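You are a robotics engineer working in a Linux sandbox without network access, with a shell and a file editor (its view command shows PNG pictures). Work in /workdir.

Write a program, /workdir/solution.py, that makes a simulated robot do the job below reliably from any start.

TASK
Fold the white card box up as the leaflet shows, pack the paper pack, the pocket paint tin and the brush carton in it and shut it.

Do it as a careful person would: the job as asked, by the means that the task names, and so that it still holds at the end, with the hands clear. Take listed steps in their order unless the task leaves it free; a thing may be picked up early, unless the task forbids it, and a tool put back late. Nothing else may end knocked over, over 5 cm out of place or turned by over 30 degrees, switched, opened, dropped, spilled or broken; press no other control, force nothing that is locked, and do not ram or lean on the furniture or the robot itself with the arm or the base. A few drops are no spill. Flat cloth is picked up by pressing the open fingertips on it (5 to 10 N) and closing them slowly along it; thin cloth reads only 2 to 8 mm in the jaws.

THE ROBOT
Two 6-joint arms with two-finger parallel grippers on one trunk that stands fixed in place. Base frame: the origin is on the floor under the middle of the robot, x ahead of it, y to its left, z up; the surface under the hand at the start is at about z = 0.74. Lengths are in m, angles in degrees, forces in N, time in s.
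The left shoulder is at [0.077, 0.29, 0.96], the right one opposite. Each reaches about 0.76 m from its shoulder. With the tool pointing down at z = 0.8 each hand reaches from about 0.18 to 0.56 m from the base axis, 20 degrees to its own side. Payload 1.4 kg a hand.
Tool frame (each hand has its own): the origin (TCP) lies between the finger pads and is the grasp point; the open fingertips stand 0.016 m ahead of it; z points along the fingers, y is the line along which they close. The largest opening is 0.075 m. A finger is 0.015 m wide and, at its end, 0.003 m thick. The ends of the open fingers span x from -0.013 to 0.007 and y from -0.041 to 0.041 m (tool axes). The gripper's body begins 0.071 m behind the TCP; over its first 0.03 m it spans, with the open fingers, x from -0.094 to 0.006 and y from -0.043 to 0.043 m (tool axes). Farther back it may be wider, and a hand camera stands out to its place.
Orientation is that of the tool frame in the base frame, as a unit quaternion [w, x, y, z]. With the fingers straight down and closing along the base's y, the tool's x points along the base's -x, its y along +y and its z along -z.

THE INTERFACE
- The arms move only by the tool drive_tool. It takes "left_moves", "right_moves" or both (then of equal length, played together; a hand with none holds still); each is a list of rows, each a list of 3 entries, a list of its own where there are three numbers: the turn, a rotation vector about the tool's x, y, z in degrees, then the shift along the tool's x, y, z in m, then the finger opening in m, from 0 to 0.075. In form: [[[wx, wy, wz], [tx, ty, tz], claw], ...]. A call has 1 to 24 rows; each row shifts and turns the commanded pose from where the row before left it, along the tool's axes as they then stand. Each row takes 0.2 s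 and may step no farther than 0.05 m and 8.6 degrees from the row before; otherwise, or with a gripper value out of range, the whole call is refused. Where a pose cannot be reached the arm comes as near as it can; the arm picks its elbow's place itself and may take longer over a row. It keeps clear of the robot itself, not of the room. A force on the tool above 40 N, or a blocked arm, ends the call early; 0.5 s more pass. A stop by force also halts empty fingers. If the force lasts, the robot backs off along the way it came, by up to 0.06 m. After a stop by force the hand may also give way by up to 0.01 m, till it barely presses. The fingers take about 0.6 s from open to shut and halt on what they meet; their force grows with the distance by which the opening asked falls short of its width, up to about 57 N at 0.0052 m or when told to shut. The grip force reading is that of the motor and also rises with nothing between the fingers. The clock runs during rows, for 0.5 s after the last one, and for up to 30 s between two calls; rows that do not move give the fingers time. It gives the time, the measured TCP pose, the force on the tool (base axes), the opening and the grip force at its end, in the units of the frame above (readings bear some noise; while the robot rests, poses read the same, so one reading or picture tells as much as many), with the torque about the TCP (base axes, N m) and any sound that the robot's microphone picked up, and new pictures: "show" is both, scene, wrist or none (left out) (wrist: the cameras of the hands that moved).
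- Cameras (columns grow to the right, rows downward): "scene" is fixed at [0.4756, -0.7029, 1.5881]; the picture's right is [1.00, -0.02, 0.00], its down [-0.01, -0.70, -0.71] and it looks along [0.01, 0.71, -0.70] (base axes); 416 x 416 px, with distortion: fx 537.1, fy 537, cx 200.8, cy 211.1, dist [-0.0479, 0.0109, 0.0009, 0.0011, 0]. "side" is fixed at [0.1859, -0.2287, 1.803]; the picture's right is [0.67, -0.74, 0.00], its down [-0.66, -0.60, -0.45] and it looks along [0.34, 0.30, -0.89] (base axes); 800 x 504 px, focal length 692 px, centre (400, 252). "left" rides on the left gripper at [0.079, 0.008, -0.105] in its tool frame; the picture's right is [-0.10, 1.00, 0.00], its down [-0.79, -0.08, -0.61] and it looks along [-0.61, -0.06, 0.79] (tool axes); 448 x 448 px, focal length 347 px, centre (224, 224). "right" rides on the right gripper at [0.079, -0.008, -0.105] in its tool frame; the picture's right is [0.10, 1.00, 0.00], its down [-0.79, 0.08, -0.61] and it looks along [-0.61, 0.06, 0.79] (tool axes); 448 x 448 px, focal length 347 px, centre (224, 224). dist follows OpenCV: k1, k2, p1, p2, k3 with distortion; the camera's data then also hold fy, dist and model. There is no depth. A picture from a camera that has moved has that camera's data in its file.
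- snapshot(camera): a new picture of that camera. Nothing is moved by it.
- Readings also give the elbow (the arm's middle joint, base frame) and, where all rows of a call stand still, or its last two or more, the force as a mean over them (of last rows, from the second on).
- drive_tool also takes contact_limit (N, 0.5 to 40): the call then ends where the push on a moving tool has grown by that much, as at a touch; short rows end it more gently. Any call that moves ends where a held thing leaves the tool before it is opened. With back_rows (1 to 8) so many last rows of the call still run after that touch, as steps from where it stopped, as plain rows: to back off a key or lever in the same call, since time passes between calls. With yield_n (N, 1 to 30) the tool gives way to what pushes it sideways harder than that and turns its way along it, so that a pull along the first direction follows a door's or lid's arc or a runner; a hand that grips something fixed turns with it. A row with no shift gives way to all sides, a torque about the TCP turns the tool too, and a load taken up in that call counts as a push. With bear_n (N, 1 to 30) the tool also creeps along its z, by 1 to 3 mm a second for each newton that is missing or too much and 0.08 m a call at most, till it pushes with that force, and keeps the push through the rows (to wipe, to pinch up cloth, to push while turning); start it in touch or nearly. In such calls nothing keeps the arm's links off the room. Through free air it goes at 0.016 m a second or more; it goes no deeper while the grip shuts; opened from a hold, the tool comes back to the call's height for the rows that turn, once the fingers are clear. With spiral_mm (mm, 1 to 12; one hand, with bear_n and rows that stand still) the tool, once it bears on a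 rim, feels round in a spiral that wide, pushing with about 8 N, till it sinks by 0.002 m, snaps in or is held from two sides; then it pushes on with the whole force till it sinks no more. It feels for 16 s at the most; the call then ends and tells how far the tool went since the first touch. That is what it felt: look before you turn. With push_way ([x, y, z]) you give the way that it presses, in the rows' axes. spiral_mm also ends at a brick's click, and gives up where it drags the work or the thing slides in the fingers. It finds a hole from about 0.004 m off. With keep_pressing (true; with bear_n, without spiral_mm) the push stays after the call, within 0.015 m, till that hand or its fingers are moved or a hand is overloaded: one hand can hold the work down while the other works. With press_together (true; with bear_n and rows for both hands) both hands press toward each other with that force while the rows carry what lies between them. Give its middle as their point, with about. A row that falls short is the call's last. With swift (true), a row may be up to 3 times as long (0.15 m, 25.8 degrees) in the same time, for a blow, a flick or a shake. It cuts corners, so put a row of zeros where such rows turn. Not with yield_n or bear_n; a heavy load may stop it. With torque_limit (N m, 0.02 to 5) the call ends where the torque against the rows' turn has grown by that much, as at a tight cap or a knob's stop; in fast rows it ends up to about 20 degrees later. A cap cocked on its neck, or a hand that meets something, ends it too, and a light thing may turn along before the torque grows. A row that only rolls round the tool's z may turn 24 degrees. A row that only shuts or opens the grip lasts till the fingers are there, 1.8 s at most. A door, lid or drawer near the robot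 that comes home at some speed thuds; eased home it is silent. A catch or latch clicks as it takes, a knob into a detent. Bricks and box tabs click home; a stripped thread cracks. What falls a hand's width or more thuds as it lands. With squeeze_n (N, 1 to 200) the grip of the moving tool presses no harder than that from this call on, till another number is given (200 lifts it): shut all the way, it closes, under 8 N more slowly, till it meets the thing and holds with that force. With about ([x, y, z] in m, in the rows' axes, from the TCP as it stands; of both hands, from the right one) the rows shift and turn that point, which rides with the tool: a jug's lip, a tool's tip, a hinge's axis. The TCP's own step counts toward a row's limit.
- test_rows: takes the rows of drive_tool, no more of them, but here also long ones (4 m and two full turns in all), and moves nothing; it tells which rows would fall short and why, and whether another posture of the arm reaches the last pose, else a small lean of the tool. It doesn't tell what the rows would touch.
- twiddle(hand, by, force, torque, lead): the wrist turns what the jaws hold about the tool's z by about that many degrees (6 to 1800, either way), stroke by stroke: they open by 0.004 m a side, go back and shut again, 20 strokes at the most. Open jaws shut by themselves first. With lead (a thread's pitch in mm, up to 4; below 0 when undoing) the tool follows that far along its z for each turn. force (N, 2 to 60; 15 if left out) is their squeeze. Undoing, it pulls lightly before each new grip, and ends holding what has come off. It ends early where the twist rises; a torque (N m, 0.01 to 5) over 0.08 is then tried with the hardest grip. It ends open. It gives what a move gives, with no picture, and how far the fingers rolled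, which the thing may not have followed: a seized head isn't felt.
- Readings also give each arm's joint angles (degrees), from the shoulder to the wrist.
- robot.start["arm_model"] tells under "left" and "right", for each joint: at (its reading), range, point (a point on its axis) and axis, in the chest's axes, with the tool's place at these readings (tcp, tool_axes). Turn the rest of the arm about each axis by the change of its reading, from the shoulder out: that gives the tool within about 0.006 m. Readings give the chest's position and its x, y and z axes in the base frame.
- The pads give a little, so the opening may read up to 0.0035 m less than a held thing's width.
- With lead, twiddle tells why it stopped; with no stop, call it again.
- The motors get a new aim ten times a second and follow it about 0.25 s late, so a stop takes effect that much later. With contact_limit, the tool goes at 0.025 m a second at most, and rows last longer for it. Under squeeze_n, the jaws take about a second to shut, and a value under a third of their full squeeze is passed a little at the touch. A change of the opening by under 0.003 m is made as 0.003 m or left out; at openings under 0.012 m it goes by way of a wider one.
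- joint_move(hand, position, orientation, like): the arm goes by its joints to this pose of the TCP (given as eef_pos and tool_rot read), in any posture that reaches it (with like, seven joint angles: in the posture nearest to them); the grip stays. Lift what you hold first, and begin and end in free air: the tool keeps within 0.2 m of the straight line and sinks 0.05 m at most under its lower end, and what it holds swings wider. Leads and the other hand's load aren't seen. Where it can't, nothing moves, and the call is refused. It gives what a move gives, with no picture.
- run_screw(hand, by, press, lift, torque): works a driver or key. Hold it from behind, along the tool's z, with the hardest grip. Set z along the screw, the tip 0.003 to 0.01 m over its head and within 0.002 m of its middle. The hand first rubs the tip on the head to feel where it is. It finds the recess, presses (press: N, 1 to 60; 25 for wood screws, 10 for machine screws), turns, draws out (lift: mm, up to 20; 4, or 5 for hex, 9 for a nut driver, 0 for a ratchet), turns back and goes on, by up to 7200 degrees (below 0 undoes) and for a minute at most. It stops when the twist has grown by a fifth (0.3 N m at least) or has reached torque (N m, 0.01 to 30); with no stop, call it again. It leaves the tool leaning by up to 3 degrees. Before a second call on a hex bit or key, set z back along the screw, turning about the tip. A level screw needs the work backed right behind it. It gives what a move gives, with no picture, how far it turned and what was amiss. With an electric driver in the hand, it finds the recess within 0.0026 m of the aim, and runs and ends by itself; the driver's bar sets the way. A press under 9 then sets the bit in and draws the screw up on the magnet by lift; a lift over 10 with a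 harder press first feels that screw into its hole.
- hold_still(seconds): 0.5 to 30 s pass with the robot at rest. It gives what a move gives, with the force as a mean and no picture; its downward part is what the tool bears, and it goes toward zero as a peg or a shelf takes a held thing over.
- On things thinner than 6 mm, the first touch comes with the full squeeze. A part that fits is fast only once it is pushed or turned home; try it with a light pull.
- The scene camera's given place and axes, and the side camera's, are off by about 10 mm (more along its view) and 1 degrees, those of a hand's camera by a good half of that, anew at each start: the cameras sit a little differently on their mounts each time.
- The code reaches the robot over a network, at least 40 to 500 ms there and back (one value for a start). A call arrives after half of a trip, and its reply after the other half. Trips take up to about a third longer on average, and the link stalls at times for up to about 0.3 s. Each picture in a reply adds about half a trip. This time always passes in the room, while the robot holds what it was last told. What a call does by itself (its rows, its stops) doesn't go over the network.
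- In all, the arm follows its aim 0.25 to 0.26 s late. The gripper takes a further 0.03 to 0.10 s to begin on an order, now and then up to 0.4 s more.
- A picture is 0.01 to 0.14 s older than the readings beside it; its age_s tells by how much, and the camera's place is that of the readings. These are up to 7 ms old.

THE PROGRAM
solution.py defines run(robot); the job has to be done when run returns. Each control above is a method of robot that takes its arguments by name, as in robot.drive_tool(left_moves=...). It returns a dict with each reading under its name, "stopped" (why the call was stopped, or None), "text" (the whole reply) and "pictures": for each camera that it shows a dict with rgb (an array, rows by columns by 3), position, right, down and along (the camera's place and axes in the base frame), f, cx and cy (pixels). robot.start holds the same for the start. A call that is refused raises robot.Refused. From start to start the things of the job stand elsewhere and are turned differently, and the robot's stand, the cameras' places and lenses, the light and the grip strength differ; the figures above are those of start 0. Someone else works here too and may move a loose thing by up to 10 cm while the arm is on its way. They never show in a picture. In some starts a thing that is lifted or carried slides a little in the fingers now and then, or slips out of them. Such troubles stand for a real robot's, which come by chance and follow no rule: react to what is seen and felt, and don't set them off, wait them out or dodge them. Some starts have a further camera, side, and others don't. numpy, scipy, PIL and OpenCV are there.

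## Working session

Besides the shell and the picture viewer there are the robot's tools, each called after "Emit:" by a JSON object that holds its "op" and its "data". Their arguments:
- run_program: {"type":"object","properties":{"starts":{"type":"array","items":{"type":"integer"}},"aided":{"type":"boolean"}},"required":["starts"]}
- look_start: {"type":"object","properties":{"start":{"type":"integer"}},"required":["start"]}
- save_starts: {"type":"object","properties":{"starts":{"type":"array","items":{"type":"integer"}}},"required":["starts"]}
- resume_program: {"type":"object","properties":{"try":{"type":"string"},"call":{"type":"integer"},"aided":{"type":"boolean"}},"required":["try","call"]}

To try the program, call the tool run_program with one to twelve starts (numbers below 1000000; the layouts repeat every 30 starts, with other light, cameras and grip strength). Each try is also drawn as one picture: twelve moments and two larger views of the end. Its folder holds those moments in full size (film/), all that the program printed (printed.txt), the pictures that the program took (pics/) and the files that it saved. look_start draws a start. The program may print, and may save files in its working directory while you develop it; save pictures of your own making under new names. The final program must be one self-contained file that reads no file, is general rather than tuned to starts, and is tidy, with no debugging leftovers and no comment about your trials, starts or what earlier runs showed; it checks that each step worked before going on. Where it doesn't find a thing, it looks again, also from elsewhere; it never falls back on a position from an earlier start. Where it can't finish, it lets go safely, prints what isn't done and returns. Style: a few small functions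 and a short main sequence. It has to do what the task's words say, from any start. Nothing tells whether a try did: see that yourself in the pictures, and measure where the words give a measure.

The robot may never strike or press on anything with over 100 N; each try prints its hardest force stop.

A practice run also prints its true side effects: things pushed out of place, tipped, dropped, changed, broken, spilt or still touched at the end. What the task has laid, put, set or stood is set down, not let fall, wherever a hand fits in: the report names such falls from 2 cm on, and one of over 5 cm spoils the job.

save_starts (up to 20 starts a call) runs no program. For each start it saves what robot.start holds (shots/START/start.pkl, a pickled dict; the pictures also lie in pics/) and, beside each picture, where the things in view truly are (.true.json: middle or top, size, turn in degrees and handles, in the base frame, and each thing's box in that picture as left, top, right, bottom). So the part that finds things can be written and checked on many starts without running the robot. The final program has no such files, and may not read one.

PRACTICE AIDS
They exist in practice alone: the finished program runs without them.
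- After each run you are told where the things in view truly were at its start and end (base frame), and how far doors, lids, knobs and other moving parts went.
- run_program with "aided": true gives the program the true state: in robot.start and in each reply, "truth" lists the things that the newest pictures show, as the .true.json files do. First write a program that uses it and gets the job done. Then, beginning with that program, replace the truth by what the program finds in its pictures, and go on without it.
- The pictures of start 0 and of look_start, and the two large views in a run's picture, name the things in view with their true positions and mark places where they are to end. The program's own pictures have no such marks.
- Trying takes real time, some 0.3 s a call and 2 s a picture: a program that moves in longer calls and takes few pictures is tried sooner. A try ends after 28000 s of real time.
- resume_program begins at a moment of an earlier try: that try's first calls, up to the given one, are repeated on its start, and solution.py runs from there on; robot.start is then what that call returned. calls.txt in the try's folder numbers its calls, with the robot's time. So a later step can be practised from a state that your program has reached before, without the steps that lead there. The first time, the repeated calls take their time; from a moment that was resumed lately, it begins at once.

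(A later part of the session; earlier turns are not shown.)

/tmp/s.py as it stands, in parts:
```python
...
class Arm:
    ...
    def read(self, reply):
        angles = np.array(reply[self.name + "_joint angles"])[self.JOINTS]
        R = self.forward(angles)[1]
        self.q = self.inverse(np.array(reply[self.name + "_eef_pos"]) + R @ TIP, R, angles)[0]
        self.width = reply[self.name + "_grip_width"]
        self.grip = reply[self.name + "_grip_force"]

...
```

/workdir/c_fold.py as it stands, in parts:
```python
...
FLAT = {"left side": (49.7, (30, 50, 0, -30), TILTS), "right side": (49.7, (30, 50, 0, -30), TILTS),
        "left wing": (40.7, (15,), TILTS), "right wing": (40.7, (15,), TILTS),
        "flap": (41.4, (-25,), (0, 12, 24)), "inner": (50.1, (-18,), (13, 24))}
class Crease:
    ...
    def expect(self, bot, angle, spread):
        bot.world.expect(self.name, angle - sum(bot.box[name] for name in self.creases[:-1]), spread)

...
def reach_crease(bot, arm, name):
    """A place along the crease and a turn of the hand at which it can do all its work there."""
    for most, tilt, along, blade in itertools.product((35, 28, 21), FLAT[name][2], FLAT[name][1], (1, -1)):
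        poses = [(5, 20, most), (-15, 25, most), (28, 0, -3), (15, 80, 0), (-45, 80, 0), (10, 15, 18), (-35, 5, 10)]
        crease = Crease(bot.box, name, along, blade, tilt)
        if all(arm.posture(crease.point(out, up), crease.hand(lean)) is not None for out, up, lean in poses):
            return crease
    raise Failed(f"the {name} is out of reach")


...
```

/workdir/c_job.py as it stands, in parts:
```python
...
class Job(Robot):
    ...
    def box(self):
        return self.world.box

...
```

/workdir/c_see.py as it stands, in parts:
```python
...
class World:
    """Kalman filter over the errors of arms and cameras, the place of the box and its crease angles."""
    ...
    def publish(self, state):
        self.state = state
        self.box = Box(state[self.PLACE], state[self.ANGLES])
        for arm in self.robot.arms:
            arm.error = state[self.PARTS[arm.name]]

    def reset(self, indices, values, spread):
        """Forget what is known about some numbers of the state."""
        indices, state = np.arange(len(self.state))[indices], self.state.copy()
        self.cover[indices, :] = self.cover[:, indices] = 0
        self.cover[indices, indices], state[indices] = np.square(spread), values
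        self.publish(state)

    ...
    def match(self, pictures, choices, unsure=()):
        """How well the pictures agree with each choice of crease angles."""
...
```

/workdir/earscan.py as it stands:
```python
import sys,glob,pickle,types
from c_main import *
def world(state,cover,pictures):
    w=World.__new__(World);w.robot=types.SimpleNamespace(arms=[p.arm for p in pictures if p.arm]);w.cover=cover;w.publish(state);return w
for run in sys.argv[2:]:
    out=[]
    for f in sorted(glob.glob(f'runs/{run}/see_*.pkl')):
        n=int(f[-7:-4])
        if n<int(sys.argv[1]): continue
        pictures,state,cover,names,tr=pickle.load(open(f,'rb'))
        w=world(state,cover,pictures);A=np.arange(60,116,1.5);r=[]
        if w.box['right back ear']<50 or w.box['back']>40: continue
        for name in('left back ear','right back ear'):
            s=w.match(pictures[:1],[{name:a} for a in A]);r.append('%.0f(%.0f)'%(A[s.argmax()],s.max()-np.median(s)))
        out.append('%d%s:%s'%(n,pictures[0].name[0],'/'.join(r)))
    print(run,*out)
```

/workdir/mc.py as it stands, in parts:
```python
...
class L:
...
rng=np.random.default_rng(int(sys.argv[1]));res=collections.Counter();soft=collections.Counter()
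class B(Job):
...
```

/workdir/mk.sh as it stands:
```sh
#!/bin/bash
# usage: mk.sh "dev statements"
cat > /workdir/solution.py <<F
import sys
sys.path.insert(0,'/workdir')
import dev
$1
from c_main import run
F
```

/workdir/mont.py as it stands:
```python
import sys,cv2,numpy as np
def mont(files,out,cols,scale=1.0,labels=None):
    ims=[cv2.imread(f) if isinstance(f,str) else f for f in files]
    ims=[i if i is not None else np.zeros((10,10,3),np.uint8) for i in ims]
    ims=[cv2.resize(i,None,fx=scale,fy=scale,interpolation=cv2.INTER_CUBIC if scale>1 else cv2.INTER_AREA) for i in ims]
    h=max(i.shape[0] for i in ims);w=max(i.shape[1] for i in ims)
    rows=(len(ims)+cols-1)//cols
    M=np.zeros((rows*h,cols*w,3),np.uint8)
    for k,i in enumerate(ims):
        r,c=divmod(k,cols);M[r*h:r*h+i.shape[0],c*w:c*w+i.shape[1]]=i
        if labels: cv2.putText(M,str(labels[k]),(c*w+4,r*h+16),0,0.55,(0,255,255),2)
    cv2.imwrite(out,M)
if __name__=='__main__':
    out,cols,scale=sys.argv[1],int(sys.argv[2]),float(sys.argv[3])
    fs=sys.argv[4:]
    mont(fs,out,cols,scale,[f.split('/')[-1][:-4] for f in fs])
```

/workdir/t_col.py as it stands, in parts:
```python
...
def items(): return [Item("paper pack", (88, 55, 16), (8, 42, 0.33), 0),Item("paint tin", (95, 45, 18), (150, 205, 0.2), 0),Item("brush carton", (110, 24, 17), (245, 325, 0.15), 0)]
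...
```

```bash
cd /workdir && sed -n '/== fold the right front/,/== fold the left front/p' runs/136_start288/log.txt | cut -c1-150; sed -n '/== fold the right front/,/== fold the left front/p' runs/136_start289/log.txt | cut -c1-150; python3 mont.py /tmp/a.png 3 1.1 runs/136_start288/see_192_left.jpg runs/136_start288/see_199_left.jpg runs/136_start288/see_469_left.jpg runs/136_start288/see_495_left.jpg runs/136_start288/see_559_right.jpg runs/136_start288/see_565_left.jpg; python3 earscan.py 160 $(cd runs; echo 136_start28[1-7] 136_start29?) | python3 -c "
import sys,re
for l in sys.stdin:
    p=l.split();print(p[0],'LB',*[m[1]+':'+m[2] for x in p[1:] if (m:=re.match(r'(\w+):(\d+)\((\d+)\)',x)) and int(m[3])>9],'| RB',*[m[1]+':'+m[2] for x in p[1:] if (m:=re.match(r'(\w+):.*/(\d+)\((\d+)\)',x)) and int(m[3])>9])"
```

```text
== fold the right front ear t=372 real=367 saved at 188
192 see L 78/nan at 401 207 3  
195 pinched 30 gf55 l(-89,35,18)F(-0,-1,-1)g2  
196 carried l(-84,31,19)F(-1,-1,-1)g2  
199 see L 78/nan at 402 198 -1  
206 see at 403 200 -0  
208 ear l(87,-109,25)F(-0,-1,-3)g2  
210 turned l(55,-48,25)F(-1,1,-2)g2 r(-48,-168,1)F(0,0,-20)g0  
215 squeezed l(80,-37,19)F(-0,-1,3)g17 r(-48,-167,1)F(0,0,-20)g0  
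221 see RF 93/nan at 398 203 2  
== fold the left front ear t=444 real=446 saved at 221
== fold the right front ear t=432 real=419 saved at 201
206 see L 77/nan at 397 203 3  
209 pinched 30 gf45 l(-87,28,20)F(-1,0,3)g2  
210 carried l(-77,30,20)F(-1,1,4)g2  
213 see L 77/nan at 405 196 -1  
220 see at 406 199 -1  
222 ear l(86,-116,26)F(-0,-1,-3)g2  
224 turned l(53,-45,26)F(-1,-0,-3)g2 r(-48,-171,-1)F(-0,0,-20)g0  
229 squeezed l(77,-42,19)F(-0,-1,2)g18 r(-49,-172,-1)F(-0,-0,-20)g0  
235 see RF 90/nan at 398 201 2  
== fold the left front ear t=509 real=499 saved at 235
136_start281 LB 213l:92 220l:84 494l:84 | RB 187l:93 220l:96 342r:93 389l:92 398l:93 407l:92 521l:92 561r:90
136_start282 LB 194l:92 201l:90 498l:90 524l:88 | RB 190l:94 194l:96 201l:96 347r:88 524l:92 562r:88
136_start283 LB 196l:92 203l:92 514l:88 542l:88 | RB 192l:93 203l:94 363r:92 542l:90
136_start284 LB 194l:92 201l:87 521l:87 | RB 190l:94 194l:96 201l:94 242l:96 347r:92 404l:93 422l:94 549l:88 587r:90
136_start285 LB 234l:90 241l:88 516l:86 | RB 208l:93 365r:94 551l:92
136_start286 LB 280l:92 287l:90 572l:87 612l:86 | RB 254l:93 287l:96 307l:94 412r:90 612l:88 652r:88
136_start287 LB 207l:92 214l:92 519l:87 545l:84 | RB 203l:90 214l:98 255l:93 355r:93 545l:93 592r:94
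136_start290 LB 214l:90 221l:80 346s:75 349l:81 356l:81 559l:80 | RB 188l:92 221l:94 356l:93 414r:92 585l:88 636r:88
136_start291 LB 204l:90 211l:90 491l:88 | RB 178l:92 211l:94 338r:94 519l:93 557r:94
```

View /tmp/a.png

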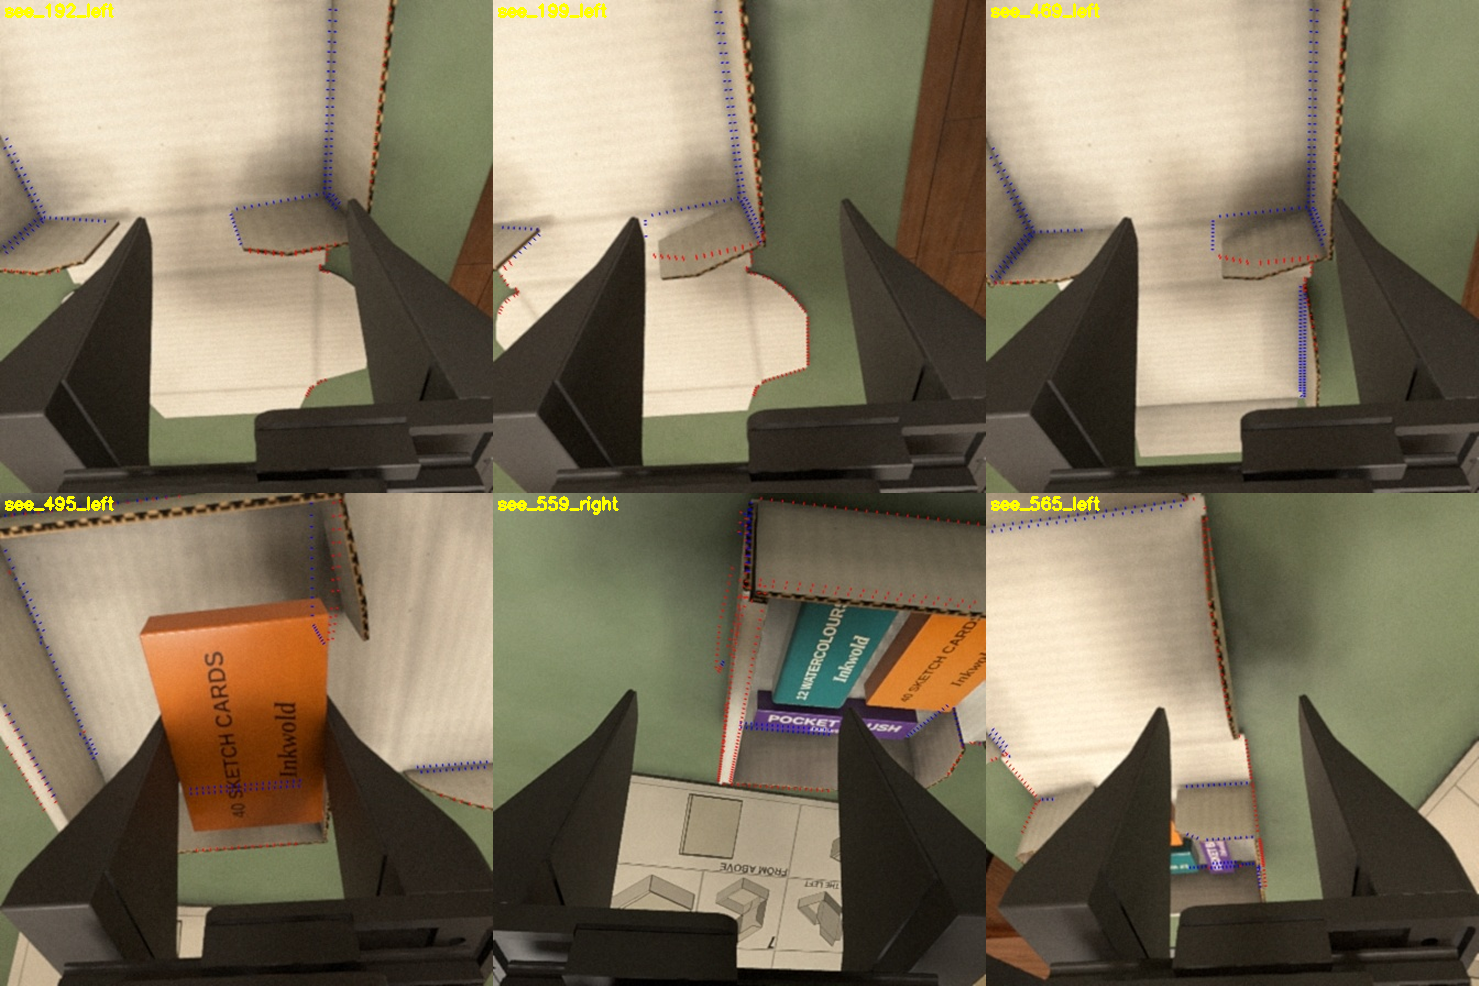

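```bash
cd /workdir && sed -n 1,50p c_see.py; sed -n '/^def tool/,/^def /p' c_arm.py; cat mc.py | head -60; grep -h "pinched .* l(-[89][0-9],[0-9]\{1,2\},\|pinched .* l([89][0-9],-\?[0-9]\{1,2\}," runs/13[016]_start*/log.txt | awk '{print $5}' | cut -d, -f2 | sort -n | uniq -c | tr '\n' ' '
```

```text
from c_box import *

# ---------------------------------------------------------------- pictures

APEX = np.array([[0.004, -0.0392, 0.0], [0.004, 0.0392, 0.0]])    # corners of the open fingers, from TIP


class Picture:
    """One picture with its camera; the camera's pose follows the calibration."""

    def __init__(self, name, data, robot):
        self.name, self.rgb = name, np.asarray(data["rgb"])
        self.focal = np.array([data["f"], data.get("fy", data["f"])])
        self.middle = np.array([data["cx"], data["cy"]]) - 0.5
        self.dist = np.zeros(5) if data.get("dist") is None else np.array(data["dist"], float)
        self.given = squared([data["right"], data["down"], data["along"]]), np.array(data["position"], float)
        self.axes, self.position = self.given
        self.arm = getattr(robot, name, None)
        self.limbs = np.concatenate([arm.limbs() for arm in robot.arms if arm is not self.arm])
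        logs = np.log(cv2.GaussianBlur(self.rgb.astype(np.float32), (0, 0), 0.6) + 12)
        self.white = logs.mean(2) - 1.5 * np.maximum(0, cv2.blur(logs[..., 1] - logs[..., 0], (2, 2)))
        self.hidden = np.zeros(self.white.shape, bool)
        if self.arm:
            self.q, self.load = self.arm.q, self.arm.load(self.arm.q)
            tip, R = self.arm.forward(self.q)[:2]
            self.given = self.given[0] @ R, R.T @ (self.given[1] - tip)
            self.hidden = self.gripper()

    def gripper(self):
        """Pixels that the hand's own gripper covers: a wedge below each fingertip, and the lowest rows."""
        self.axes, self.position = self.mount(self.arm.error[-6:])
        (rows, columns), share = np.indices(self.white.shape), self.arm.width / OPEN
        hidden = rows > 360
        for side, (column, row) in zip((-1, 1), self.project(APEX * [1, share, 1])):
            out, below = side * (columns - column), rows - row + 12
            hidden |= (below > 0) & (out > -13 - 0.08 * below) & (out < 11 + (0.6 + 0.45 * share) * below)
        return hidden

    def mount(self, error):
        """The camera's axes and place with their errors (a turn in degrees and a shift in mm, in its own axes)."""
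        axes, position = self.given
        return turn(np.radians(error[:3])).T @ axes, position + axes.T @ error[3:] / 1000

    def calibrate(self, error):
        """Set the camera's pose; gives its turn and shift per unit of each error."""
        axes, position = self.mount(error[-6:])
        spins, shifts = np.zeros((0, 3)), np.zeros((0, 3))
        if self.arm:
            tip, R, points, joints = self.arm.forward(self.q + self.arm.bend(self.load, error))
            axes, position = axes @ R.T, tip + R @ position
def tool(blade, lean=0.0, toward=0.0):
    """Fingers down with their slanted edge toward azimuth blade, tips then leaned toward an azimuth."""
    a = np.radians(toward)
    return about([np.sin(a), -np.cos(a), 0], lean) @ yaw(blade) @ np.diag([-1.0, 1.0, -1.0])


# ---------------------------------------------------------------- arms

class Arm:
    """Kinematics of one arm, with the errors of its joint readings and its friction."""

    JOINTS = [0, 1, 3, 4, 5, 6]
    LAG = np.array([0.33, 0.45, 0.8, 0.55, 0.65, 0.58])       # deg by which a moving joint trails
    DRAG = 0.085                                              # more of that at the shoulder, per N m
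    STIFFNESS = np.array([80, 80, 80, 10, 10, 10.0])          # N m per rad
    # joint zeros and their drift with posture (deg), sag (deg per N m), camera turn (deg) and shift (mm)
    SPREAD = np.array([1.2, 1.5, 1.5, 2.0, 2.0, 1.5, 0.12, 0.12, 0.15, 0.25, 0.25, 0.25,
                       0.12, 0.2, 0.5, 0.6, 0.6, 0.6, 4.5, 4.5, 4.5])

    def __init__(self, start, name):
        model, chest = start["arm_model"][name], np.array(start["chest position"])
        self.name = name
        self.zero = np.array(model["at"])[self.JOINTS]
        self.low, self.high = np.array(model["range"])[self.JOINTS].T
        self.low[2] = 22.0                   # a stretched elbow moves in jerks
        self.points = np.array(model["point"])[self.JOINTS] + chest
        self.axes = np.array([unit(model["axis"][j]) for j in self.JOINTS])
        self.home = squared(np.array(model["tool_axes"]).T)
        self.home_tip = np.array(model["tcp"]) + chest + self.home @ TIP
        self.error = np.zeros(len(self.SPREAD))
        self.q = self.zero.copy()
        self.read(start)
        self.command, self.adrift = self.forward(self.q)[:2], False
        self.aim = self.q.copy()
        self.heading = np.zeros(6)
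        self.opening = min(self.width, OPEN)
        self.push = FREE

    def forward(self, q):
        R, t, points, axes = np.eye(3), np.zeros(3), [], []
        for point, axis, angle in zip(self.points, self.axes, np.radians(q - self.zero)):
            points.append(R @ point + t)
            axes.append(R @ axis)
            step = turn(axis * angle)
            t, R = R @ (point - step @ point) + t, R @ step
        return R @ self.home_tip + t, R @ self.home, np.array(points), np.array(axes)

    def inverse(self, tip, R, q, lever=0.2):
        """Joint angles for a fingertip pose, and by how much they miss it; a turn counts as at this lever."""
        for _ in range(50):
            p, S, points, axes = self.forward(q)
            miss = np.r_[tip - p, lever * rotvec(R @ S.T)]
            if np.abs(miss).max() < 2e-5:
                break
            J = np.r_[cross(axes, p - points).T, lever * axes.T]
            for _ in range(3):
                step = np.degrees(np.linalg.solve(J.T @ J + 2e-5 * np.eye(6), J.T @ miss))
                stuck = ((q <= self.low) & (step < 0)) | ((q >= self.high) & (step > 0))
                if not stuck.any():
                    break
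                J = J * ~stuck
            moved = np.clip(q + step * min(1.0, 25 / (np.abs(step).max() + 1e-9)), self.low, self.high)
            if np.abs(moved - q).max() < 1e-3:
                break
            q = moved
        return q, np.linalg.norm(miss)

    def load(self, q):
        """Gravity torque on the shoulder, elbow and wrist."""
        _, R, points, axes = self.forward(q)
        masses = [(1.2, (points[1] + points[2]) / 2), (0.9, (points[2] + points[3]) / 2),
                  (0.45, points[4]), (1.0, points[5] + 0.05 * R[:, 2])]
        return np.array([sum(axes[j] @ cross(c - points[j], -9.8 * m * UP) for m, c in masses[j - 1:])
                         for j in (1, 2, 3)])

    def bend(self, load, error=None):
        """True minus read joint angles."""
        error = self.error if error is None else error
        return error[:6] + error[6:12] + np.r_[0, error[12:15] * load, 0, 0]

    def true_pose(self, q):
        return self.forward(q + self.bend(self.load(q)))[:2]

    def limbs(self):
        """Balls (x, y, z, radius) that cover the arm."""
        tip, R, points, _ = self.forward(self.q + self.bend(self.load(self.q)))
        hand = [tip + R @ p for p in ([0, 0, -0.13], [0.08, 0, -0.12], [-0.065, 0, -0.1], [0, 0, -0.015])]
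        rods = [(points[1], points[2], 0.05), (points[2], points[3], 0.05), (points[3], points[4], 0.055),
                (points[4], hand[0], 0.05), (hand[0], hand[1], 0.035), (hand[0], hand[2], 0.05),
                (hand[2], hand[3], 0.012 + self.width / 2)]
        return np.array([[*p, radius] for a, b, radius in rods for p in np.linspace(a, b, 6)])

    def solve(self, tip, R, near, lever=0.2):
        q, miss = self.inverse(tip, R, near + self.error[:6], lever)
        return q - self.bend(self.load(q)), miss

    def posture(self, tip, R, exact=True):
        """Joint angles for a fingertip pose, or None if it is out of reach; unless exact, the hand may turn a little less."""
        out = tip - 0.2 * R[:, 2] - self.points[0]
        seed = np.array([np.degrees(np.arctan2(out[1], out[0])) * self.axes[0, 2], 45, 90, 45, 90, 0.0])
        S = self.forward(seed)[1]
        seed[5] = np.clip(np.degrees(rotvec(S.T @ R) @ S.T @ self.forward(seed)[3][5]), -110, 110)
        q, miss = self.solve(tip, R, seed)
        if exact:
            return q if miss < 0.0005 and np.all((q > self.low + 2) & (q < self.high - 2)) else None
        q, miss = self.solve(tip, R, q, 0.02)
        return np.clip(q, self.low + 1, self.high - 1) if miss < 0.003 else None

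    def read(self, reply):
        angles = np.array(reply[self.name + "_joint angles"])[self.JOINTS]
        R = self.forward(angles)[1]
        self.q = self.inverse(np.array(reply[self.name + "_eef_pos"]) + R @ TIP, R, angles)[0]
        self.width = reply[self.name + "_grip_width"]
        self.grip = reply[self.name + "_grip_force"]

    @property
    def pose(self):
        return self.true_pose(self.q)

    @property
    def goal(self):
        return self.true_pose(self.aim)

    def track(self, waypoints, step, swing):
        """Joint angles, openings and pushes along straight lines through (tip, orientation, opening, push)."""
        (p, R), opening, push, q, out = self.goal, self.opening, self.push, self.aim, []
        for waypoint in waypoints:
            p1, R1, opening, push1 = (old if new is None else new for old, new in
                                      zip((p, R, opening, push), (*waypoint, None, None, None, None)))
            twist = rotvec(R.T @ R1)
            degrees = np.degrees(np.linalg.norm(twist)) + np.linalg.norm(self.give(q) @ (push1 - push))
            count = max(1, int(np.ceil(max(np.linalg.norm(p1 - p) / step, degrees / swing) - 1e-3)))
            for share in np.arange(1, count + 1) / count:
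                pose = p + (p1 - p) * share, R @ turn(twist * share)
                q, miss = self.solve(*pose, q)
                if miss > 0.001:
                    q, miss = self.solve(*pose, q, 0.02)
                    dev.say('at limit', self.name, np.round(q), round(miss, 4))
                    if miss > 0.008:
                        raise Failed(f"the {self.name} hand does not reach there")
                out.append((q, opening, push + (push1 - push) * share))
            p, R, push = p1, R1, np.array(push1, float)
        return out

    def give(self, q):
        """Degrees that each joint gives per unit of force and torque that the fingertips exert."""
        tip, _, points, axes = self.forward(q)
        return np.degrees(np.c_[cross(axes, tip - points), axes] / self.STIFFNESS[:, None])

    def compliance(self):
        """Metres that the fingertips give per newton."""
        tip, _, points, axes = self.forward(self.q)
        levers = cross(axes, tip - points)
        return levers.T @ (levers / self.STIFFNESS[:, None])

    def row(self, q, opening, push):
        """The next row toward joint angles q; each joint is led by its friction lag and by what it gives."""
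        self.heading = np.where(np.abs(q - self.aim) > 0.04, np.sign(q - self.aim), self.heading)
        lag = self.LAG + [0, self.DRAG * abs(self.load(q)[0]), 0, 0, 0, 0]
        self.sent = np.clip(q + lag * self.heading + self.give(q) @ push, self.low + 0.3, self.high - 0.3)
        p1, R1 = self.forward(self.sent)[:2]
        p, R = self.command
        twist, shift = np.degrees(rotvec(R.T @ R1)), R.T @ (p1 - R1 @ TIP - p + R @ TIP)
        twist *= min(1.0, 8.5 / (np.linalg.norm(twist) + 1e-9))
        shift *= min(1.0, 0.049 / (np.linalg.norm(shift) + 1e-9))
        R1 = R @ turn(np.radians(twist))
        self.command = (p - R @ TIP + R @ shift + R1 @ TIP, R1)
        self.aim, self.opening, self.push = q, float(np.clip(opening, 0.0, OPEN)), push
        return [twist.tolist(), shift.tolist(), self.opening]


def eased(q0, track):
import sys,pickle,collections,io
sys.path.insert(0,'/workdir')
import dev
for n in('say','status','check','joints','lid_state','roll_state','save','prised','item'): setattr(dev,n,lambda *a,**k:None)
from c_main import *
import c_lid
st=pickle.load(open('shots/0/start.pkl','rb'))
class L:
    start=st;Refused=ValueError
    def hold_still(s,**k):pass
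rng=np.random.default_rng(int(sys.argv[1]));res=collections.Counter();soft=collections.Counter()
class B(Job):
    W=0.003
    def play(s,tracks,**k):
        for a,t in tracks.items():
            a.aim=a.q=t[-1][0];a.opening=t[-1][1];a.push=t[-1][2];a.width=max(a.opening,s.W);a.grip=5
        s.clicks=2
        return True
    def survey(s,*a):pass
    def travel(s,arm,tip,R,opening=None,height=0.1):
        if arm.posture(np.r_[tip[:2],max(tip[2],TABLE+height)],R) is None: soft[s.now,arm.name]+=1
        super().travel(arm,tip,R,opening,height)
    def picture(s,n): raise KeyError
c_lid.lid_angle=lambda *a:150
def panel(bot,name):
    for ang,f in((0,prise),(30,lambda b,a,c:bend(b,a,c,pinch(b,a,c),farthest(a,c,30))),(75,lambda b,a,c:name in('inner','flap') or crush(b,a,c,155))):
        bot.world.expect(name,ang);f(bot,bot.left,find_crease(bot,bot.left,name))
def lid(bot):
    bot.picture=lambda n:None
    raise_lid(bot);tip_lid(bot);tuck(bot)
for k in range(int(sys.argv[2])):
    bot=B(L());bot.place=np.array([rng.choice([408,422.]),197,-1])
    x=bot.world.state.copy()
    for n in('left','right'): x[World.PARTS[n]][:]=rng.normal(size=21)*Arm.SPREAD
    bot.world.publish(x)
    P=bot.place+rng.choice([-1,1],3)*[14,15,4]
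    steps=[(n,0.003,panel,n) for n in FLAT]+[(n,0.003,fold_ear,n+' ear',a) for n,a in(("left back", 92), ("right back", 92), ("right front", 86), ("left front", 86))]+[('front',0.009,fold_front),('clamp',0.009,lambda b:(clamp(b),unclamp(b))),('lid',0.009,lid),('check',0,check_shut),('home',0,press_home)]
    for name,W,f,*a in steps:
        bot.now,bot.W=name,W;bot.__dict__.pop('picture',None)
        bot.world.reset(World.PLACE,P-[0,45*(name in('check','home')),0],[1,1,1]);bot.stand_clear()
        try: f(bot,*a)
        except Failed as e: res[name,str(e)]+=1;print(name,e,P)
        except KeyError: pass
print(res,soft)
      1 25       3 26      17 27      32 28      31 29      35 30      21 31      13 32       4 33       2 35       1 50 
```

```bash
cd /workdir && python3 - <<'E'
s=open('c_fold.py').read()
s=s.replace('''    for most, tilt, along, blade in itertools.product((35, 28, 21), FLAT[name][2], FLAT[name][1], (1, -1)):
''','''    _, places, tilts = FLAT[name]
    if "side" in name and bot.box["left back ear"] > 30:         # the fingers widen upward and would bend an ear open
        places = (14, 0, -14)
    for most, tilt, along, blade in itertools.product((35, 28, 21), tilts, places, (1, -1)):
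''')
open('c_fold.py','w').write(s)
E
cat > mc2.py <<'E'
import sys
sys.argv=['',1,0]
exec(open('mc.py').read().split("for k in range")[0])
from collections import Counter
c=Counter()
for k in range(80):
    bot=B(L());bot.now='';bot.place=np.array([rng.choice([408,422.]),197,-1])
    x=bot.world.state.copy()
    for n in('left','right'): x[World.PARTS[n]][:]=rng.normal(size=21)*Arm.SPREAD
    bot.world.publish(x)
    P=bot.place+rng.uniform(-1,1,3)*[60,90,15]
    bot.world.reset(World.PLACE,P,[1,1,1])
    side="left side" if bot.box.at(-136, 30)[0] > 0.245 else "right side"
    r=[]
    for e in (0,90):
        bot.world.expect('left back ear',e)
        try: r.append(reach_crease(bot,bot.left,side).hold)
        except Failed: r.append(None)
    c[side,*r]+=1
for k,v in c.items(): print(k,v)
E
python3 mc2.py; ./mk.sh ""
```

```text
('left side', (30, 1, 0), (14, 1, 0)) 46
('left side', (30, 1, 0), (14, -1, 0)) 4
('right side', (30, 1, 0), (14, 1, 0)) 15
('left side', (30, 1, -24), (14, 1, -24)) 2
('left side', (30, -1, 0), (14, -1, 0)) 3
('left side', (30, -1, -12), (14, -1, -12)) 2
('left side', (-30, 1, -12), (-14, 1, -12)) 1
('left side', (30, -1, 0), (14, -1, 12)) 1
('left side', (-30, 1, -12), (14, 1, -24)) 1
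('left side', (50, -1, -12), (14, 1, -12)) 1
('left side', (50, -1, -12), (0, 1, -12)) 1
('left side', (30, 1, 0), (14, -1, 12)) 1
('left side', (30, 1, -12), (14, 1, -12)) 1
('left side', (50, 1, 0), (14, -1, 12)) 1
```

Emit:
{"op": "run_program", "data": {"starts": [288,292,293,294,295,296,297,298,299,300,301,302]}}

```text
start 288: the program ran to its end; ended at 1257 s after 631 calls; force stops 0; side effects: none; picture: runs/138_start288/film.png
truly, at the start (base frame, m): white card box middle [0.425, 0.081, 0.741], turned 0.0 degrees; paper pack middle [0.293, -0.107, 0.748], turned 147.0 degrees; white card box inside top [0.425, 0.083, 0.743], turned 0.0 degrees; pocket paint tin middle [0.311, -0.222, 0.749], turned -162.0 degrees; brush carton middle [0.585, -0.137, 0.748], turned -134.0 degrees; white card box left side middle [0.313, 0.081, 0.741], turned to 0.0 degrees (shut 90.0, open 0.0); white card box left back ear middle [0.313, 0.182, 0.741], turned to 0.0 degrees (shut 90.0, open 0.0); white card box left front ear middle [0.313, -0.021, 0.741], turned to -0.0 degrees (shut 90.0, open 0.0); white card box inner wall middle [0.425, -0.077, 0.741], turned to -0.0 degrees (shut 90.0, open 0.0); white card box back wall middle [0.424, 0.183, 0.741], turned to -0.0 degrees (shut 90.0, open 0.0); white card box wall top middle [0.425, -0.049, 0.741], turned to -0.0 degrees (shut 90.0, open 0.0); white card box front wall middle [0.425, -0.02, 0.741], turned to -0.0 degrees (shut 90.0, open 0.0); white card box left lid wing middle [0.323, 0.283, 0.741], turned to 0.0 degrees (shut 90.0, open 0.0); white card box lid middle [0.424, 0.28, 0.741], turned to 0.0 degrees (shut 90.0, open 0.0); white card box right side middle [0.536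, 0.082, 0.741], turned to 0.0 degrees (shut 90.0, open 0.0); white card box right back ear middle [0.536, 0.183, 0.741], turned to 0.0 degrees (shut 90.0, open 0.0)
truly, at the end (base frame, m): white card box middle [0.422, 0.15, 0.741], turned 0.0 degrees; paper pack middle [0.4, 0.185, 0.751], turned 179.0 degrees; white card box inside top [0.422, 0.152, 0.743], turned 0.0 degrees; pocket paint tin middle [0.4, 0.122, 0.752], turned -179.0 degrees; brush carton middle [0.471, 0.145, 0.751], turned 89.0 degrees; white card box left back ear middle [0.364, 0.224, 0.767], turned to 89.4 degrees (shut 90.0, open 0.0); white page block middle [0.484, 0.666, 0.801], turned 0.0 degrees; white card box back wall middle [0.422, 0.228, 0.767], turned to 87.5 degrees (shut 90.0, open 0.0); white card box left lid wing middle [0.339, 0.155, 0.771], turned to 87.9 degrees (shut 90.0, open 0.0); white card box left side middle [0.335, 0.15, 0.767], turned to 89.7 degrees (shut 90.0, open 0.0); slotted block middle [0.484, 0.71, 0.753], turned -90.0 degrees; white card box right back ear middle [0.481, 0.223, 0.767], turned to 89.4 degrees (shut 90.0, open 0.0); white card box lid middle [0.422, 0.157, 0.79], turned to 93.5 degrees (shut 90.0, open 0.0)
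truly, parts that move: white card box left side turns from 90 (shut) to 0 (open) degrees: 0 at the start, 0 to 137.3 on the way, 89.7 at the end; white card box left back ear turns from 90 (shut) to 0 (open) degrees: 0 at the start, -5.7 to 160.4 on the way, 89.4 at the end; white card box left front ear turns from 90 (shut) to 0 (open) degrees: -0 at the start, -5.7 to 154.1 on the way, 89.6 at the end; white card box inner wall turns from 90 (shut) to 0 (open) degrees: -0 at the start, -0 to 125.2 on the way, 86.8 at the end; white card box back wall turns from 90 (shut) to 0 (open) degrees: -0 at the start, -1.7 to 90.5 on the way, 87.5 at the end; white card box wall top turns from 90 (shut) to 0 (open) degrees: -0 at the start, -0.1 to 93.8 on the way, 93.7 at the end; white card box front wall turns from 90 (shut) to 0 (open) degrees: -0 at the start, -0.5 to 90.6 on the way, 89.5 at the end; white card box left lid wing turns from 90 (shut) to 0 (open) degrees: 0 at the start, 0 to 149.2 on the way, 87.9 at the end

start 292: the program ran to its end; ended at 1404 s after 660 calls; force stops 0; side effects: none; picture: runs/138_start292/film.png
truly, at the start (base frame, m): white card box middle [0.505, 0.028, 0.741], turned 20.0 degrees; paper pack middle [0.567, -0.235, 0.748], turned -63.0 degrees; white card box inside top [0.504, 0.03, 0.743], turned 20.0 degrees; pocket paint tin middle [0.429, -0.227, 0.749], turned 159.0 degrees; brush carton middle [0.698, -0.277, 0.748], turned 180.0 degrees; white card box left back ear middle [0.366, 0.086, 0.741], turned to 0.0 degrees (shut 90.0, open 0.0); white card box left lid wing middle [0.342, 0.184, 0.741], turned to 0.0 degrees (shut 90.0, open 0.0); white card box left side middle [0.399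, -0.009, 0.741], turned to 0.0 degrees (shut 90.0, open 0.0); white card box back wall middle [0.47, 0.124, 0.741], turned to -0.0 degrees (shut 90.0, open 0.0); white card box lid middle [0.438, 0.215, 0.741], turned to 0.0 degrees (shut 90.0, open 0.0); white card box left front ear middle [0.434, -0.106, 0.741], turned to -0.0 degrees (shut 90.0, open 0.0); white card box lid flap middle [0.407, 0.301, 0.741], turned to 0.0 degrees (shut 90.0, open 0.0); white card box front wall middle [0.539, -0.068, 0.741], turned to -0.0 degrees (shut 90.0, open 0.0); white card box inner wall middle [0.558, -0.121, 0.741], turned to 0.0 degrees (shut 90.0, open 0.0); white card box wall top middle [0.548, -0.095, 0.741], turned to -0.0 degrees (shut 90.0, open 0.0); white card box right back ear middle [0.576, 0.161, 0.741], turned to 0.0 degrees (shut 90.0, open 0.0)
truly, at the end (base frame, m): white card box middle [0.413, 0.153, 0.741], turned -1.0 degrees; paper pack middle [0.391, 0.188, 0.751], turned -1.0 degrees; white card box inside top [0.413, 0.154, 0.743], turned -1.0 degrees; pocket paint tin middle [0.39, 0.125, 0.752], turned -180.0 degrees; brush carton middle [0.46, 0.151, 0.751], turned 89.0 degrees; brass thumb nut middle [0.419, 0.6, 0.746], turned -90.0 degrees; white card box left back ear middle [0.355, 0.227, 0.767], turned to 90.3 degrees (shut 90.0, open 0.0); white card box back wall middle [0.414, 0.23, 0.767], turned to 87.7 degrees (shut 90.0, open 0.0); white card box left lid wing middle [0.331, 0.158, 0.769], turned to 88.9 degrees (shut 90.0, open 0.0); white card box left side middle [0.327, 0.154, 0.767], turned to 89.7 degrees (shut 90.0, open 0.0); white card box right back ear middle [0.473, 0.225, 0.767], turned to 90.2 degrees (shut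 90.0, open 0.0); white card box lid middle [0.413, 0.16, 0.788], turned to 94.8 degrees (shut 90.0, open 0.0); white page block middle [0.584, 0.566, 0.801], turned 0.0 degrees
truly, parts that move: white card box left back ear turns from 90 (shut) to 0 (open) degrees: 0 at the start, -1 to 159.8 on the way, 90.3 at the end; white card box left lid wing turns from 90 (shut) to 0 (open) degrees: 0 at the start, 0 to 153 on the way, 88.9 at the end; white card box left side turns from 90 (shut) to 0 (open) degrees: 0 at the start, 0 to 134.7 on the way, 89.7 at the end; white card box back wall turns from 90 (shut) to 0 (open) degrees: -0 at the start, -1.3 to 90.6 on the way, 87.7 at the end; white card box lid turns from 90 (shut) to 0 (open) degrees: 0 at the start, -0.9 to 94.9 on the way, 94.8 at the end; white card box left front ear turns from 90 (shut) to 0 (open) degrees: -0 at the start, -1 to 154 on the way, 89.6 at the end; white card box lid flap turns from 90 (shut) to 0 (open) degrees: 0 at the start, 0 to 107.2 on the way, 83.5 at the end; white card box front wall turns from 90 (shut) to 0 (open) degrees: -0 at the start, -1.7 to 91.5 on the way, 89.5 at the end

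start 293: the program ran to its end; ended at 1310 s after 666 calls; force stops 1, the hardest at 59 N; side effects: none; picture: runs/138_start293/film.png
truly, at the start (base frame, m): white card box middle [0.468, 0.125, 0.741], turned -13.0 degrees; paper pack middle [0.417, -0.144, 0.748], turned -81.0 degrees; white card box inside top [0.469, 0.127, 0.743], turned -13.0 degrees; pocket paint tin middle [0.304, -0.169, 0.749], turned -117.0 degrees; brush carton middle [0.553, -0.114, 0.748], turned -78.0 degrees; white card box left front ear middle [0.336, 0.051, 0.741], turned to -0.0 degrees (shut 90.0, open 0.0); white card box left side middle [0.359, 0.151, 0.741], turned to 0.0 degrees (shut 90.0, open 0.0); white card box left back ear middle [0.382, 0.249, 0.741], turned to 0.0 degrees (shut 90.0, open 0.0); white card box front wall middle [0.445, 0.026, 0.741], turned to -0.0 degrees (shut 90.0, open 0.0); white card box wall top middle [0.439, -0.001, 0.741], turned to -0.0 degrees (shut 90.0, open 0.0); white card box inner wall middle [0.432, -0.029, 0.741], turned to -0.0 degrees (shut 90.0, open 0.0); white card box back wall middle [0.491, 0.225, 0.741], turned to -0.0 degrees (shut 90.0, open 0.0); white card box left lid wing middle [0.415, 0.345, 0.741], turned to 0.0 degrees (shut 90.0, open 0.0); white card box right front ear middle [0.554, 0.0, 0.741], turned to -0.0 degrees (shut 90.0, open 0.0); white card box right side middle [0.577, 0.1, 0.741], turned to 0.0 degrees (shut 90.0, open 0.0); white card box lid middle [0.513, 0.319, 0.741], turned to 0.0 degrees (shut 90.0, open 0.0)
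truly, at the end (base frame, m): white card box middle [0.397, 0.156, 0.741], turned 0.0 degrees; paper pack middle [0.367, 0.2, 0.751], turned -177.0 degrees; white card box inside top [0.397, 0.157, 0.743], turned 0.0 degrees; pocket paint tin middle [0.374, 0.134, 0.752], turned -177.0 degrees; brush carton middle [0.456, 0.144, 0.751], turned 88.0 degrees; white card box lid flap middle [0.396, 0.373, 0.866], turned to 71.8 degrees (shut 90.0, open 0.0); white card box left lid wing middle [0.308, 0.321, 0.812], turned to 71.5 degrees (shut 90.0, open 0.0); white card box lid middle [0.396, 0.332, 0.797], turned to 40.1 degrees (shut 90.0, open 0.0); white card box left back ear middle [0.338, 0.229, 0.767], turned to 87.7 degrees (shut 90.0, open 0.0); white card box right lid wing middle [0.478, 0.322, 0.812], turned to 88.8 degrees (shut 90.0, open 0.0); white page block middle [0.484, 0.616, 0.801], turned 0.0 degrees; white card box back wall middle [0.397, 0.257, 0.744], turned to 5.1 degrees (shut 90.0, open 0.0); white card box left side middle [0.31, 0.155, 0.767], turned to 88.6 degrees (shut 90.0, open 0.0); slotted block middle [0.484, 0.66, 0.753], turned -90.0 degrees; white card box right back ear middle [0.456, 0.227, 0.767], turned to 94.9 degrees (shut 90.0, open 0.0)
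truly, parts that move: white card box left front ear turns from 90 (shut) to 0 (open) degrees: -0 at the start, -7.7 to 154.3 on the way, 89.6 at the end; white card box left side turns from 90 (shut) to 0 (open) degrees: 0 at the start, 0 to 138.3 on the way, 88.6 at the end; white card box left back ear turns from 90 (shut) to 0 (open) degrees: 0 at the start, -7.7 to 159.9 on the way, 87.7 at the end; white card box front wall turns from 90 (shut) to 0 (open) degrees: -0 at the start, -0.7 to 91.6 on the way, 89.6 at the end; white card box wall top turns from 90 (shut) to 0 (open) degrees: -0 at the start, -0.1 to 86.4 on the way, 77.6 at the end; white card box inner wall turns from 90 (shut) to 0 (open) degrees: -0 at the start, -0 to 123.3 on the way, 101.4 at the end; white card box back wall turns from 90 (shut) to 0 (open) degrees: -0 at the start, -1.7 to 89.4 on the way, 5.1 at the end; white card box left lid wing turns from 90 (shut) to 0 (open) degrees: 0 at the start, 0 to 143.7 on the way, 71.5 at the end

start 294: the program ran to its end; ended at 337 s after 159 calls; force stops 0; side effects: kit box right back ear is still touched; picture: runs/138_start294/film.png
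truly, at the start (base frame, m): white card box middle [0.546, 0.135, 0.741], turned 18.0 degrees; paper pack middle [0.466, -0.123, 0.748], turned 62.0 degrees; white card box inside top [0.545, 0.137, 0.743], turned 18.0 degrees; pocket paint tin middle [0.41, -0.243, 0.749], turned 6.0 degrees; brush carton middle [0.727, -0.155, 0.748], turned -144.0 degrees; white card box left back ear middle [0.408, 0.197, 0.741], turned to 0.0 degrees (shut 90.0, open 0.0); white card box left side middle [0.439, 0.101, 0.741], turned to 0.0 degrees (shut 90.0, open 0.0); white card box left lid wing middle [0.388, 0.296, 0.741], turned to 0.0 degrees (shut 90.0, open 0.0); white card box back wall middle [0.514, 0.232, 0.741], turned to -0.0 degrees (shut 90.0, open 0.0); white card box lid middle [0.485, 0.324, 0.741], turned to 0.0 degrees (shut 90.0, open 0.0); white card box left front ear middle [0.471, 0.004, 0.741], turned to -0.0 degrees (shut 90.0, open 0.0); white card box lid flap middle [0.456, 0.412, 0.741], turned to 0.0 degrees (shut 90.0, open 0.0); white card box front wall middle [0.577, 0.039, 0.741], turned to -0.0 degrees (shut 90.0, open 0.0); white card box right back ear middle [0.621, 0.266, 0.741], turned to 0.0 degrees (shut 90.0, open 0.0); white card box wall top middle [0.586, 0.012, 0.741], turned to -0.0 degrees (shut 90.0, open 0.0); white card box right lid wing middle [0.58, 0.358, 0.741], turned to 0.0 degrees (shut 90.0, open 0.0)
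truly, at the end (base frame, m): white card box middle [0.277, 0.068, 0.094], turned -131.0 degrees; paper pack middle [0.466, -0.123, 0.748], turned 62.0 degrees; white card box inside top [0.275, 0.068, 0.092], turned -131.0 degrees; pocket paint tin middle [0.41, -0.243, 0.749], turned 6.0 degrees; brush carton middle [0.727, -0.155, 0.748], turned -144.0 degrees; brass thumb nut middle [0.419, 0.65, 0.746], turned -90.0 degrees; brass thumb nut middle [0.419, 0.71, 0.746], turned -90.0 degrees; white page block middle [0.584, 0.616, 0.801], turned 0.0 degrees
truly, parts that move: white card box left back ear turns from 90 (shut) to 0 (open) degrees: 0 at the start, 0 to 0 on the way, 0 at the end; white card box left side turns from 90 (shut) to 0 (open) degrees: 0 at the start, 0 to 87.2 on the way, 48.6 at the end; white card box left lid wing turns from 90 (shut) to 0 (open) degrees: 0 at the start, 0 to 0 on the way, 0 at the end; white card box back wall turns from 90 (shut) to 0 (open) degrees: -0 at the start, -0.3 to 0.1 on the way, -0 at the end; white card box lid turns from 90 (shut) to 0 (open) degrees: 0 at the start, -0.1 to 0.2 on the way, -0 at the end; white card box left front ear turns from 90 (shut) to 0 (open) degrees: -0 at the start, -0 to -0 on the way, -0 at the end; white card box lid flap turns from 90 (shut) to 0 (open) degrees: 0 at the start, 0 to 0 on the way, -0 at the end; white card box front wall turns from 90 (shut) to 0 (open) degrees: -0 at the start, -0 to 0.4 on the way, 0.1 at the end

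start 295: the program ran to its end; ended at 1306 s after 668 calls; force stops 0; side effects: none; picture: runs/138_start295/film.png
truly, at the start (base frame, m): white card box middle [0.542, 0.153, 0.741], turned 38.0 degrees; paper pack middle [0.565, -0.253, 0.748], turned -2.0 degrees; white card box inside top [0.541, 0.155, 0.743], turned 38.0 degrees; pocket paint tin middle [0.426, -0.149, 0.749], turned 88.0 degrees; brush carton middle [0.58, -0.134, 0.748], turned 121.0 degrees; white card box left back ear middle [0.392, 0.163, 0.741], turned to 0.0 degrees (shut 90.0, open 0.0); white card box left lid wing middle [0.338, 0.248, 0.741], turned to 0.0 degrees (shut 90.0, open 0.0); white card box left side middle [0.455, 0.084, 0.741], turned to 0.0 degrees (shut 90.0, open 0.0); white card box back wall middle [0.479, 0.233, 0.741], turned to -0.0 degrees (shut 90.0, open 0.0); white card box lid middle [0.419, 0.309, 0.741], turned to -0.0 degrees (shut 90.0, open 0.0); white card box left front ear middle [0.519, 0.004, 0.741], turned to -0.0 degrees (shut 90.0, open 0.0); white card box lid flap middle [0.362, 0.381, 0.741], turned to 0.0 degrees (shut 90.0, open 0.0); white card box front wall middle [0.606, 0.074, 0.741], turned to -0.0 degrees (shut 90.0, open 0.0); white card box right back ear middle [0.567, 0.302, 0.741], turned to 0.0 degrees (shut 90.0, open 0.0); white card box right lid wing middle [0.496, 0.374, 0.741], turned to 0.0 degrees (shut 90.0, open 0.0); white card box wall top middle [0.623, 0.051, 0.741], turned to -0.0 degrees (shut 90.0, open 0.0)
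truly, at the end (base frame, m): white card box middle [0.41, 0.15, 0.741], turned -1.0 degrees; paper pack middle [0.387, 0.184, 0.751], turned -1.0 degrees; white card box inside top [0.41, 0.152, 0.743], turned -1.0 degrees; pocket paint tin middle [0.385, 0.121, 0.752], turned 0.0 degrees; brush carton middle [0.46, 0.155, 0.751], turned 90.0 degrees; brass thumb nut middle [0.419, 0.6, 0.746], turned -90.0 degrees; white card box left back ear middle [0.352, 0.224, 0.767], turned to 89.7 degrees (shut 90.0, open 0.0); brass thumb nut middle [0.419, 0.66, 0.746], turned -90.0 degrees; white card box back wall middle [0.411, 0.228, 0.767], turned to 87.6 degrees (shut 90.0, open 0.0); white card box left side middle [0.323, 0.152, 0.767], turned to 89.7 degrees (shut 90.0, open 0.0); white card box lid middle [0.41, 0.157, 0.788], turned to 94.9 degrees (shut 90.0, open 0.0); white card box right back ear middle [0.47, 0.222, 0.767], turned to 89.4 degrees (shut 90.0, open 0.0); white page block middle [0.584, 0.566, 0.801], turned 0.0 degrees; blue divider middle [0.59, 0.611, 0.801], turned 0.0 degrees
truly, parts that move: white card box left back ear turns from 90 (shut) to 0 (open) degrees: 0 at the start, -1.7 to 160.4 on the way, 89.7 at the end; white card box left lid wing turns from 90 (shut) to 0 (open) degrees: 0 at the start, 0 to 153.9 on the way, 87.9 at the end; white card box left side turns from 90 (shut) to 0 (open) degrees: 0 at the start, 0 to 135.2 on the way, 89.7 at the end; white card box back wall turns from 90 (shut) to 0 (open) degrees: -0 at the start, -2 to 90.5 on the way, 87.6 at the end; white card box lid turns from 90 (shut) to 0 (open) degrees: -0 at the start, -1.4 to 94.9 on the way, 94.9 at the end; white card box left front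 ear turns from 90 (shut) to 0 (open) degrees: -0 at the start, -1.8 to 154 on the way, 89.6 at the end; white card box lid flap turns from 90 (shut) to 0 (open) degrees: 0 at the start, 0 to 102.8 on the way, 83.4 at the end; white card box front wall turns from 90 (shut) to 0 (open) degrees: -0 at the start, -1.4 to 91.2 on the way, 89.5 at the end

start 296: the program ran to its end; ended at 1276 s after 643 calls; force stops 0; side effects: none; picture: runs/138_start296/film.png
truly, at the start (base frame, m): white card box middle [0.495, 0.257, 0.741], turned 9.0 degrees; paper pack middle [0.432, -0.096, 0.748], turned -76.0 degrees; white card box inside top [0.495, 0.259, 0.743], turned 9.0 degrees; pocket paint tin middle [0.322, -0.067, 0.749], turned 36.0 degrees; brush carton middle [0.595, -0.096, 0.748], turned -162.0 degrees; white card box left side middle [0.384, 0.241, 0.741], turned to 0.0 degrees (shut 90.0, open 0.0); white card box left front ear middle [0.4, 0.139, 0.741], turned to -0.0 degrees (shut 90.0, open 0.0); white card box left back ear middle [0.369, 0.341, 0.741], turned to 0.0 degrees (shut 90.0, open 0.0); white card box front wall middle [0.51, 0.157, 0.741], turned to -0.0 degrees (shut 90.0, open 0.0); white card box wall top middle [0.514, 0.129, 0.741], turned to -0.0 degrees (shut 90.0, open 0.0); white card box back wall middle [0.479, 0.358, 0.741], turned to -0.0 degrees (shut 90.0, open 0.0); white card box inner wall middle [0.519, 0.101, 0.741], turned to -0.0 degrees (shut 90.0, open 0.0); white card box left lid wing middle [0.364, 0.441, 0.741], turned to 0.0 degrees (shut 90.0, open 0.0); white card box lid middle [0.465, 0.453, 0.741], turned to 0.0 degrees (shut 90.0, open 0.0); white card box right side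 middle [0.605, 0.274, 0.741], turned to 0.0 degrees (shut 90.0, open 0.0); white card box right front ear middle [0.621, 0.173, 0.741], turned to -0.0 degrees (shut 90.0, open 0.0)
truly, at the end (base frame, m): white card box middle [0.413, 0.147, 0.741], turned 0.0 degrees; paper pack middle [0.391, 0.182, 0.751], turned -180.0 degrees; pocket paint tin middle [0.39, 0.122, 0.752], turned 0.0 degrees; brush carton middle [0.46, 0.152, 0.751], turned 90.0 degrees; white card box left back ear middle [0.355, 0.22, 0.767], turned to 89.4 degrees (shut 90.0, open 0.0); brass thumb nut middle [0.319, 0.75, 0.746], turned -90.0 degrees; white card box back wall middle [0.413, 0.224, 0.767], turned to 87.5 degrees (shut 90.0, open 0.0); white card box left lid wing middle [0.331, 0.151, 0.771], turned to 89.1 degrees (shut 90.0, open 0.0); white card box left side middle [0.326, 0.147, 0.767], turned to 89.7 degrees (shut 90.0, open 0.0); white page block middle [0.484, 0.716, 0.801], turned 0.0 degrees; white card box right back ear middle [0.472, 0.22, 0.767], turned to 89.4 degrees (shut 90.0, open 0.0); white card box lid middle [0.413, 0.154, 0.79], turned to 93.4 degrees (shut 90.0, open 0.0); brass thumb nut middle [0.319, 0.81, 0.746], turned -90.0 degrees; blue divider middle [0.49, 0.761, 0.801], turned 0.0 degrees
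truly, parts that move: white card box left side turns from 90 (shut) to 0 (open) degrees: 0 at the start, 0 to 137.6 on the way, 89.7 at the end; white card box left front ear turns from 90 (shut) to 0 (open) degrees: -0 at the start, -6.2 to 154.1 on the way, 89.6 at the end; white card box left back ear turns from 90 (shut) to 0 (open) degrees: 0 at the start, -6.2 to 160.2 on the way, 89.4 at the end; white card box front wall turns from 90 (shut) to 0 (open) degrees: -0 at the start, -1.5 to 91.4 on the way, 89.5 at the end; white card box wall top turns from 90 (shut) to 0 (open) degrees: -0 at the start, -0.1 to 93.8 on the way, 93.4 at the end; white card box back wall turns from 90 (shut) to 0 (open) degrees: -0 at the start, -1.3 to 90.5 on the way, 87.5 at the end; white card box inner wall turns from 90 (shut) to 0 (open) degrees: -0 at the start, -0 to 123.8 on the way, 86.7 at the end; white card box left lid wing turns from 90 (shut) to 0 (open) degrees: 0 at the start, 0 to 153.7 on the way, 89.1 at the end

start 297: the program ran to its end; ended at 1700 s after 728 calls; force stops 0; side effects: none; picture: runs/138_start297/film.png
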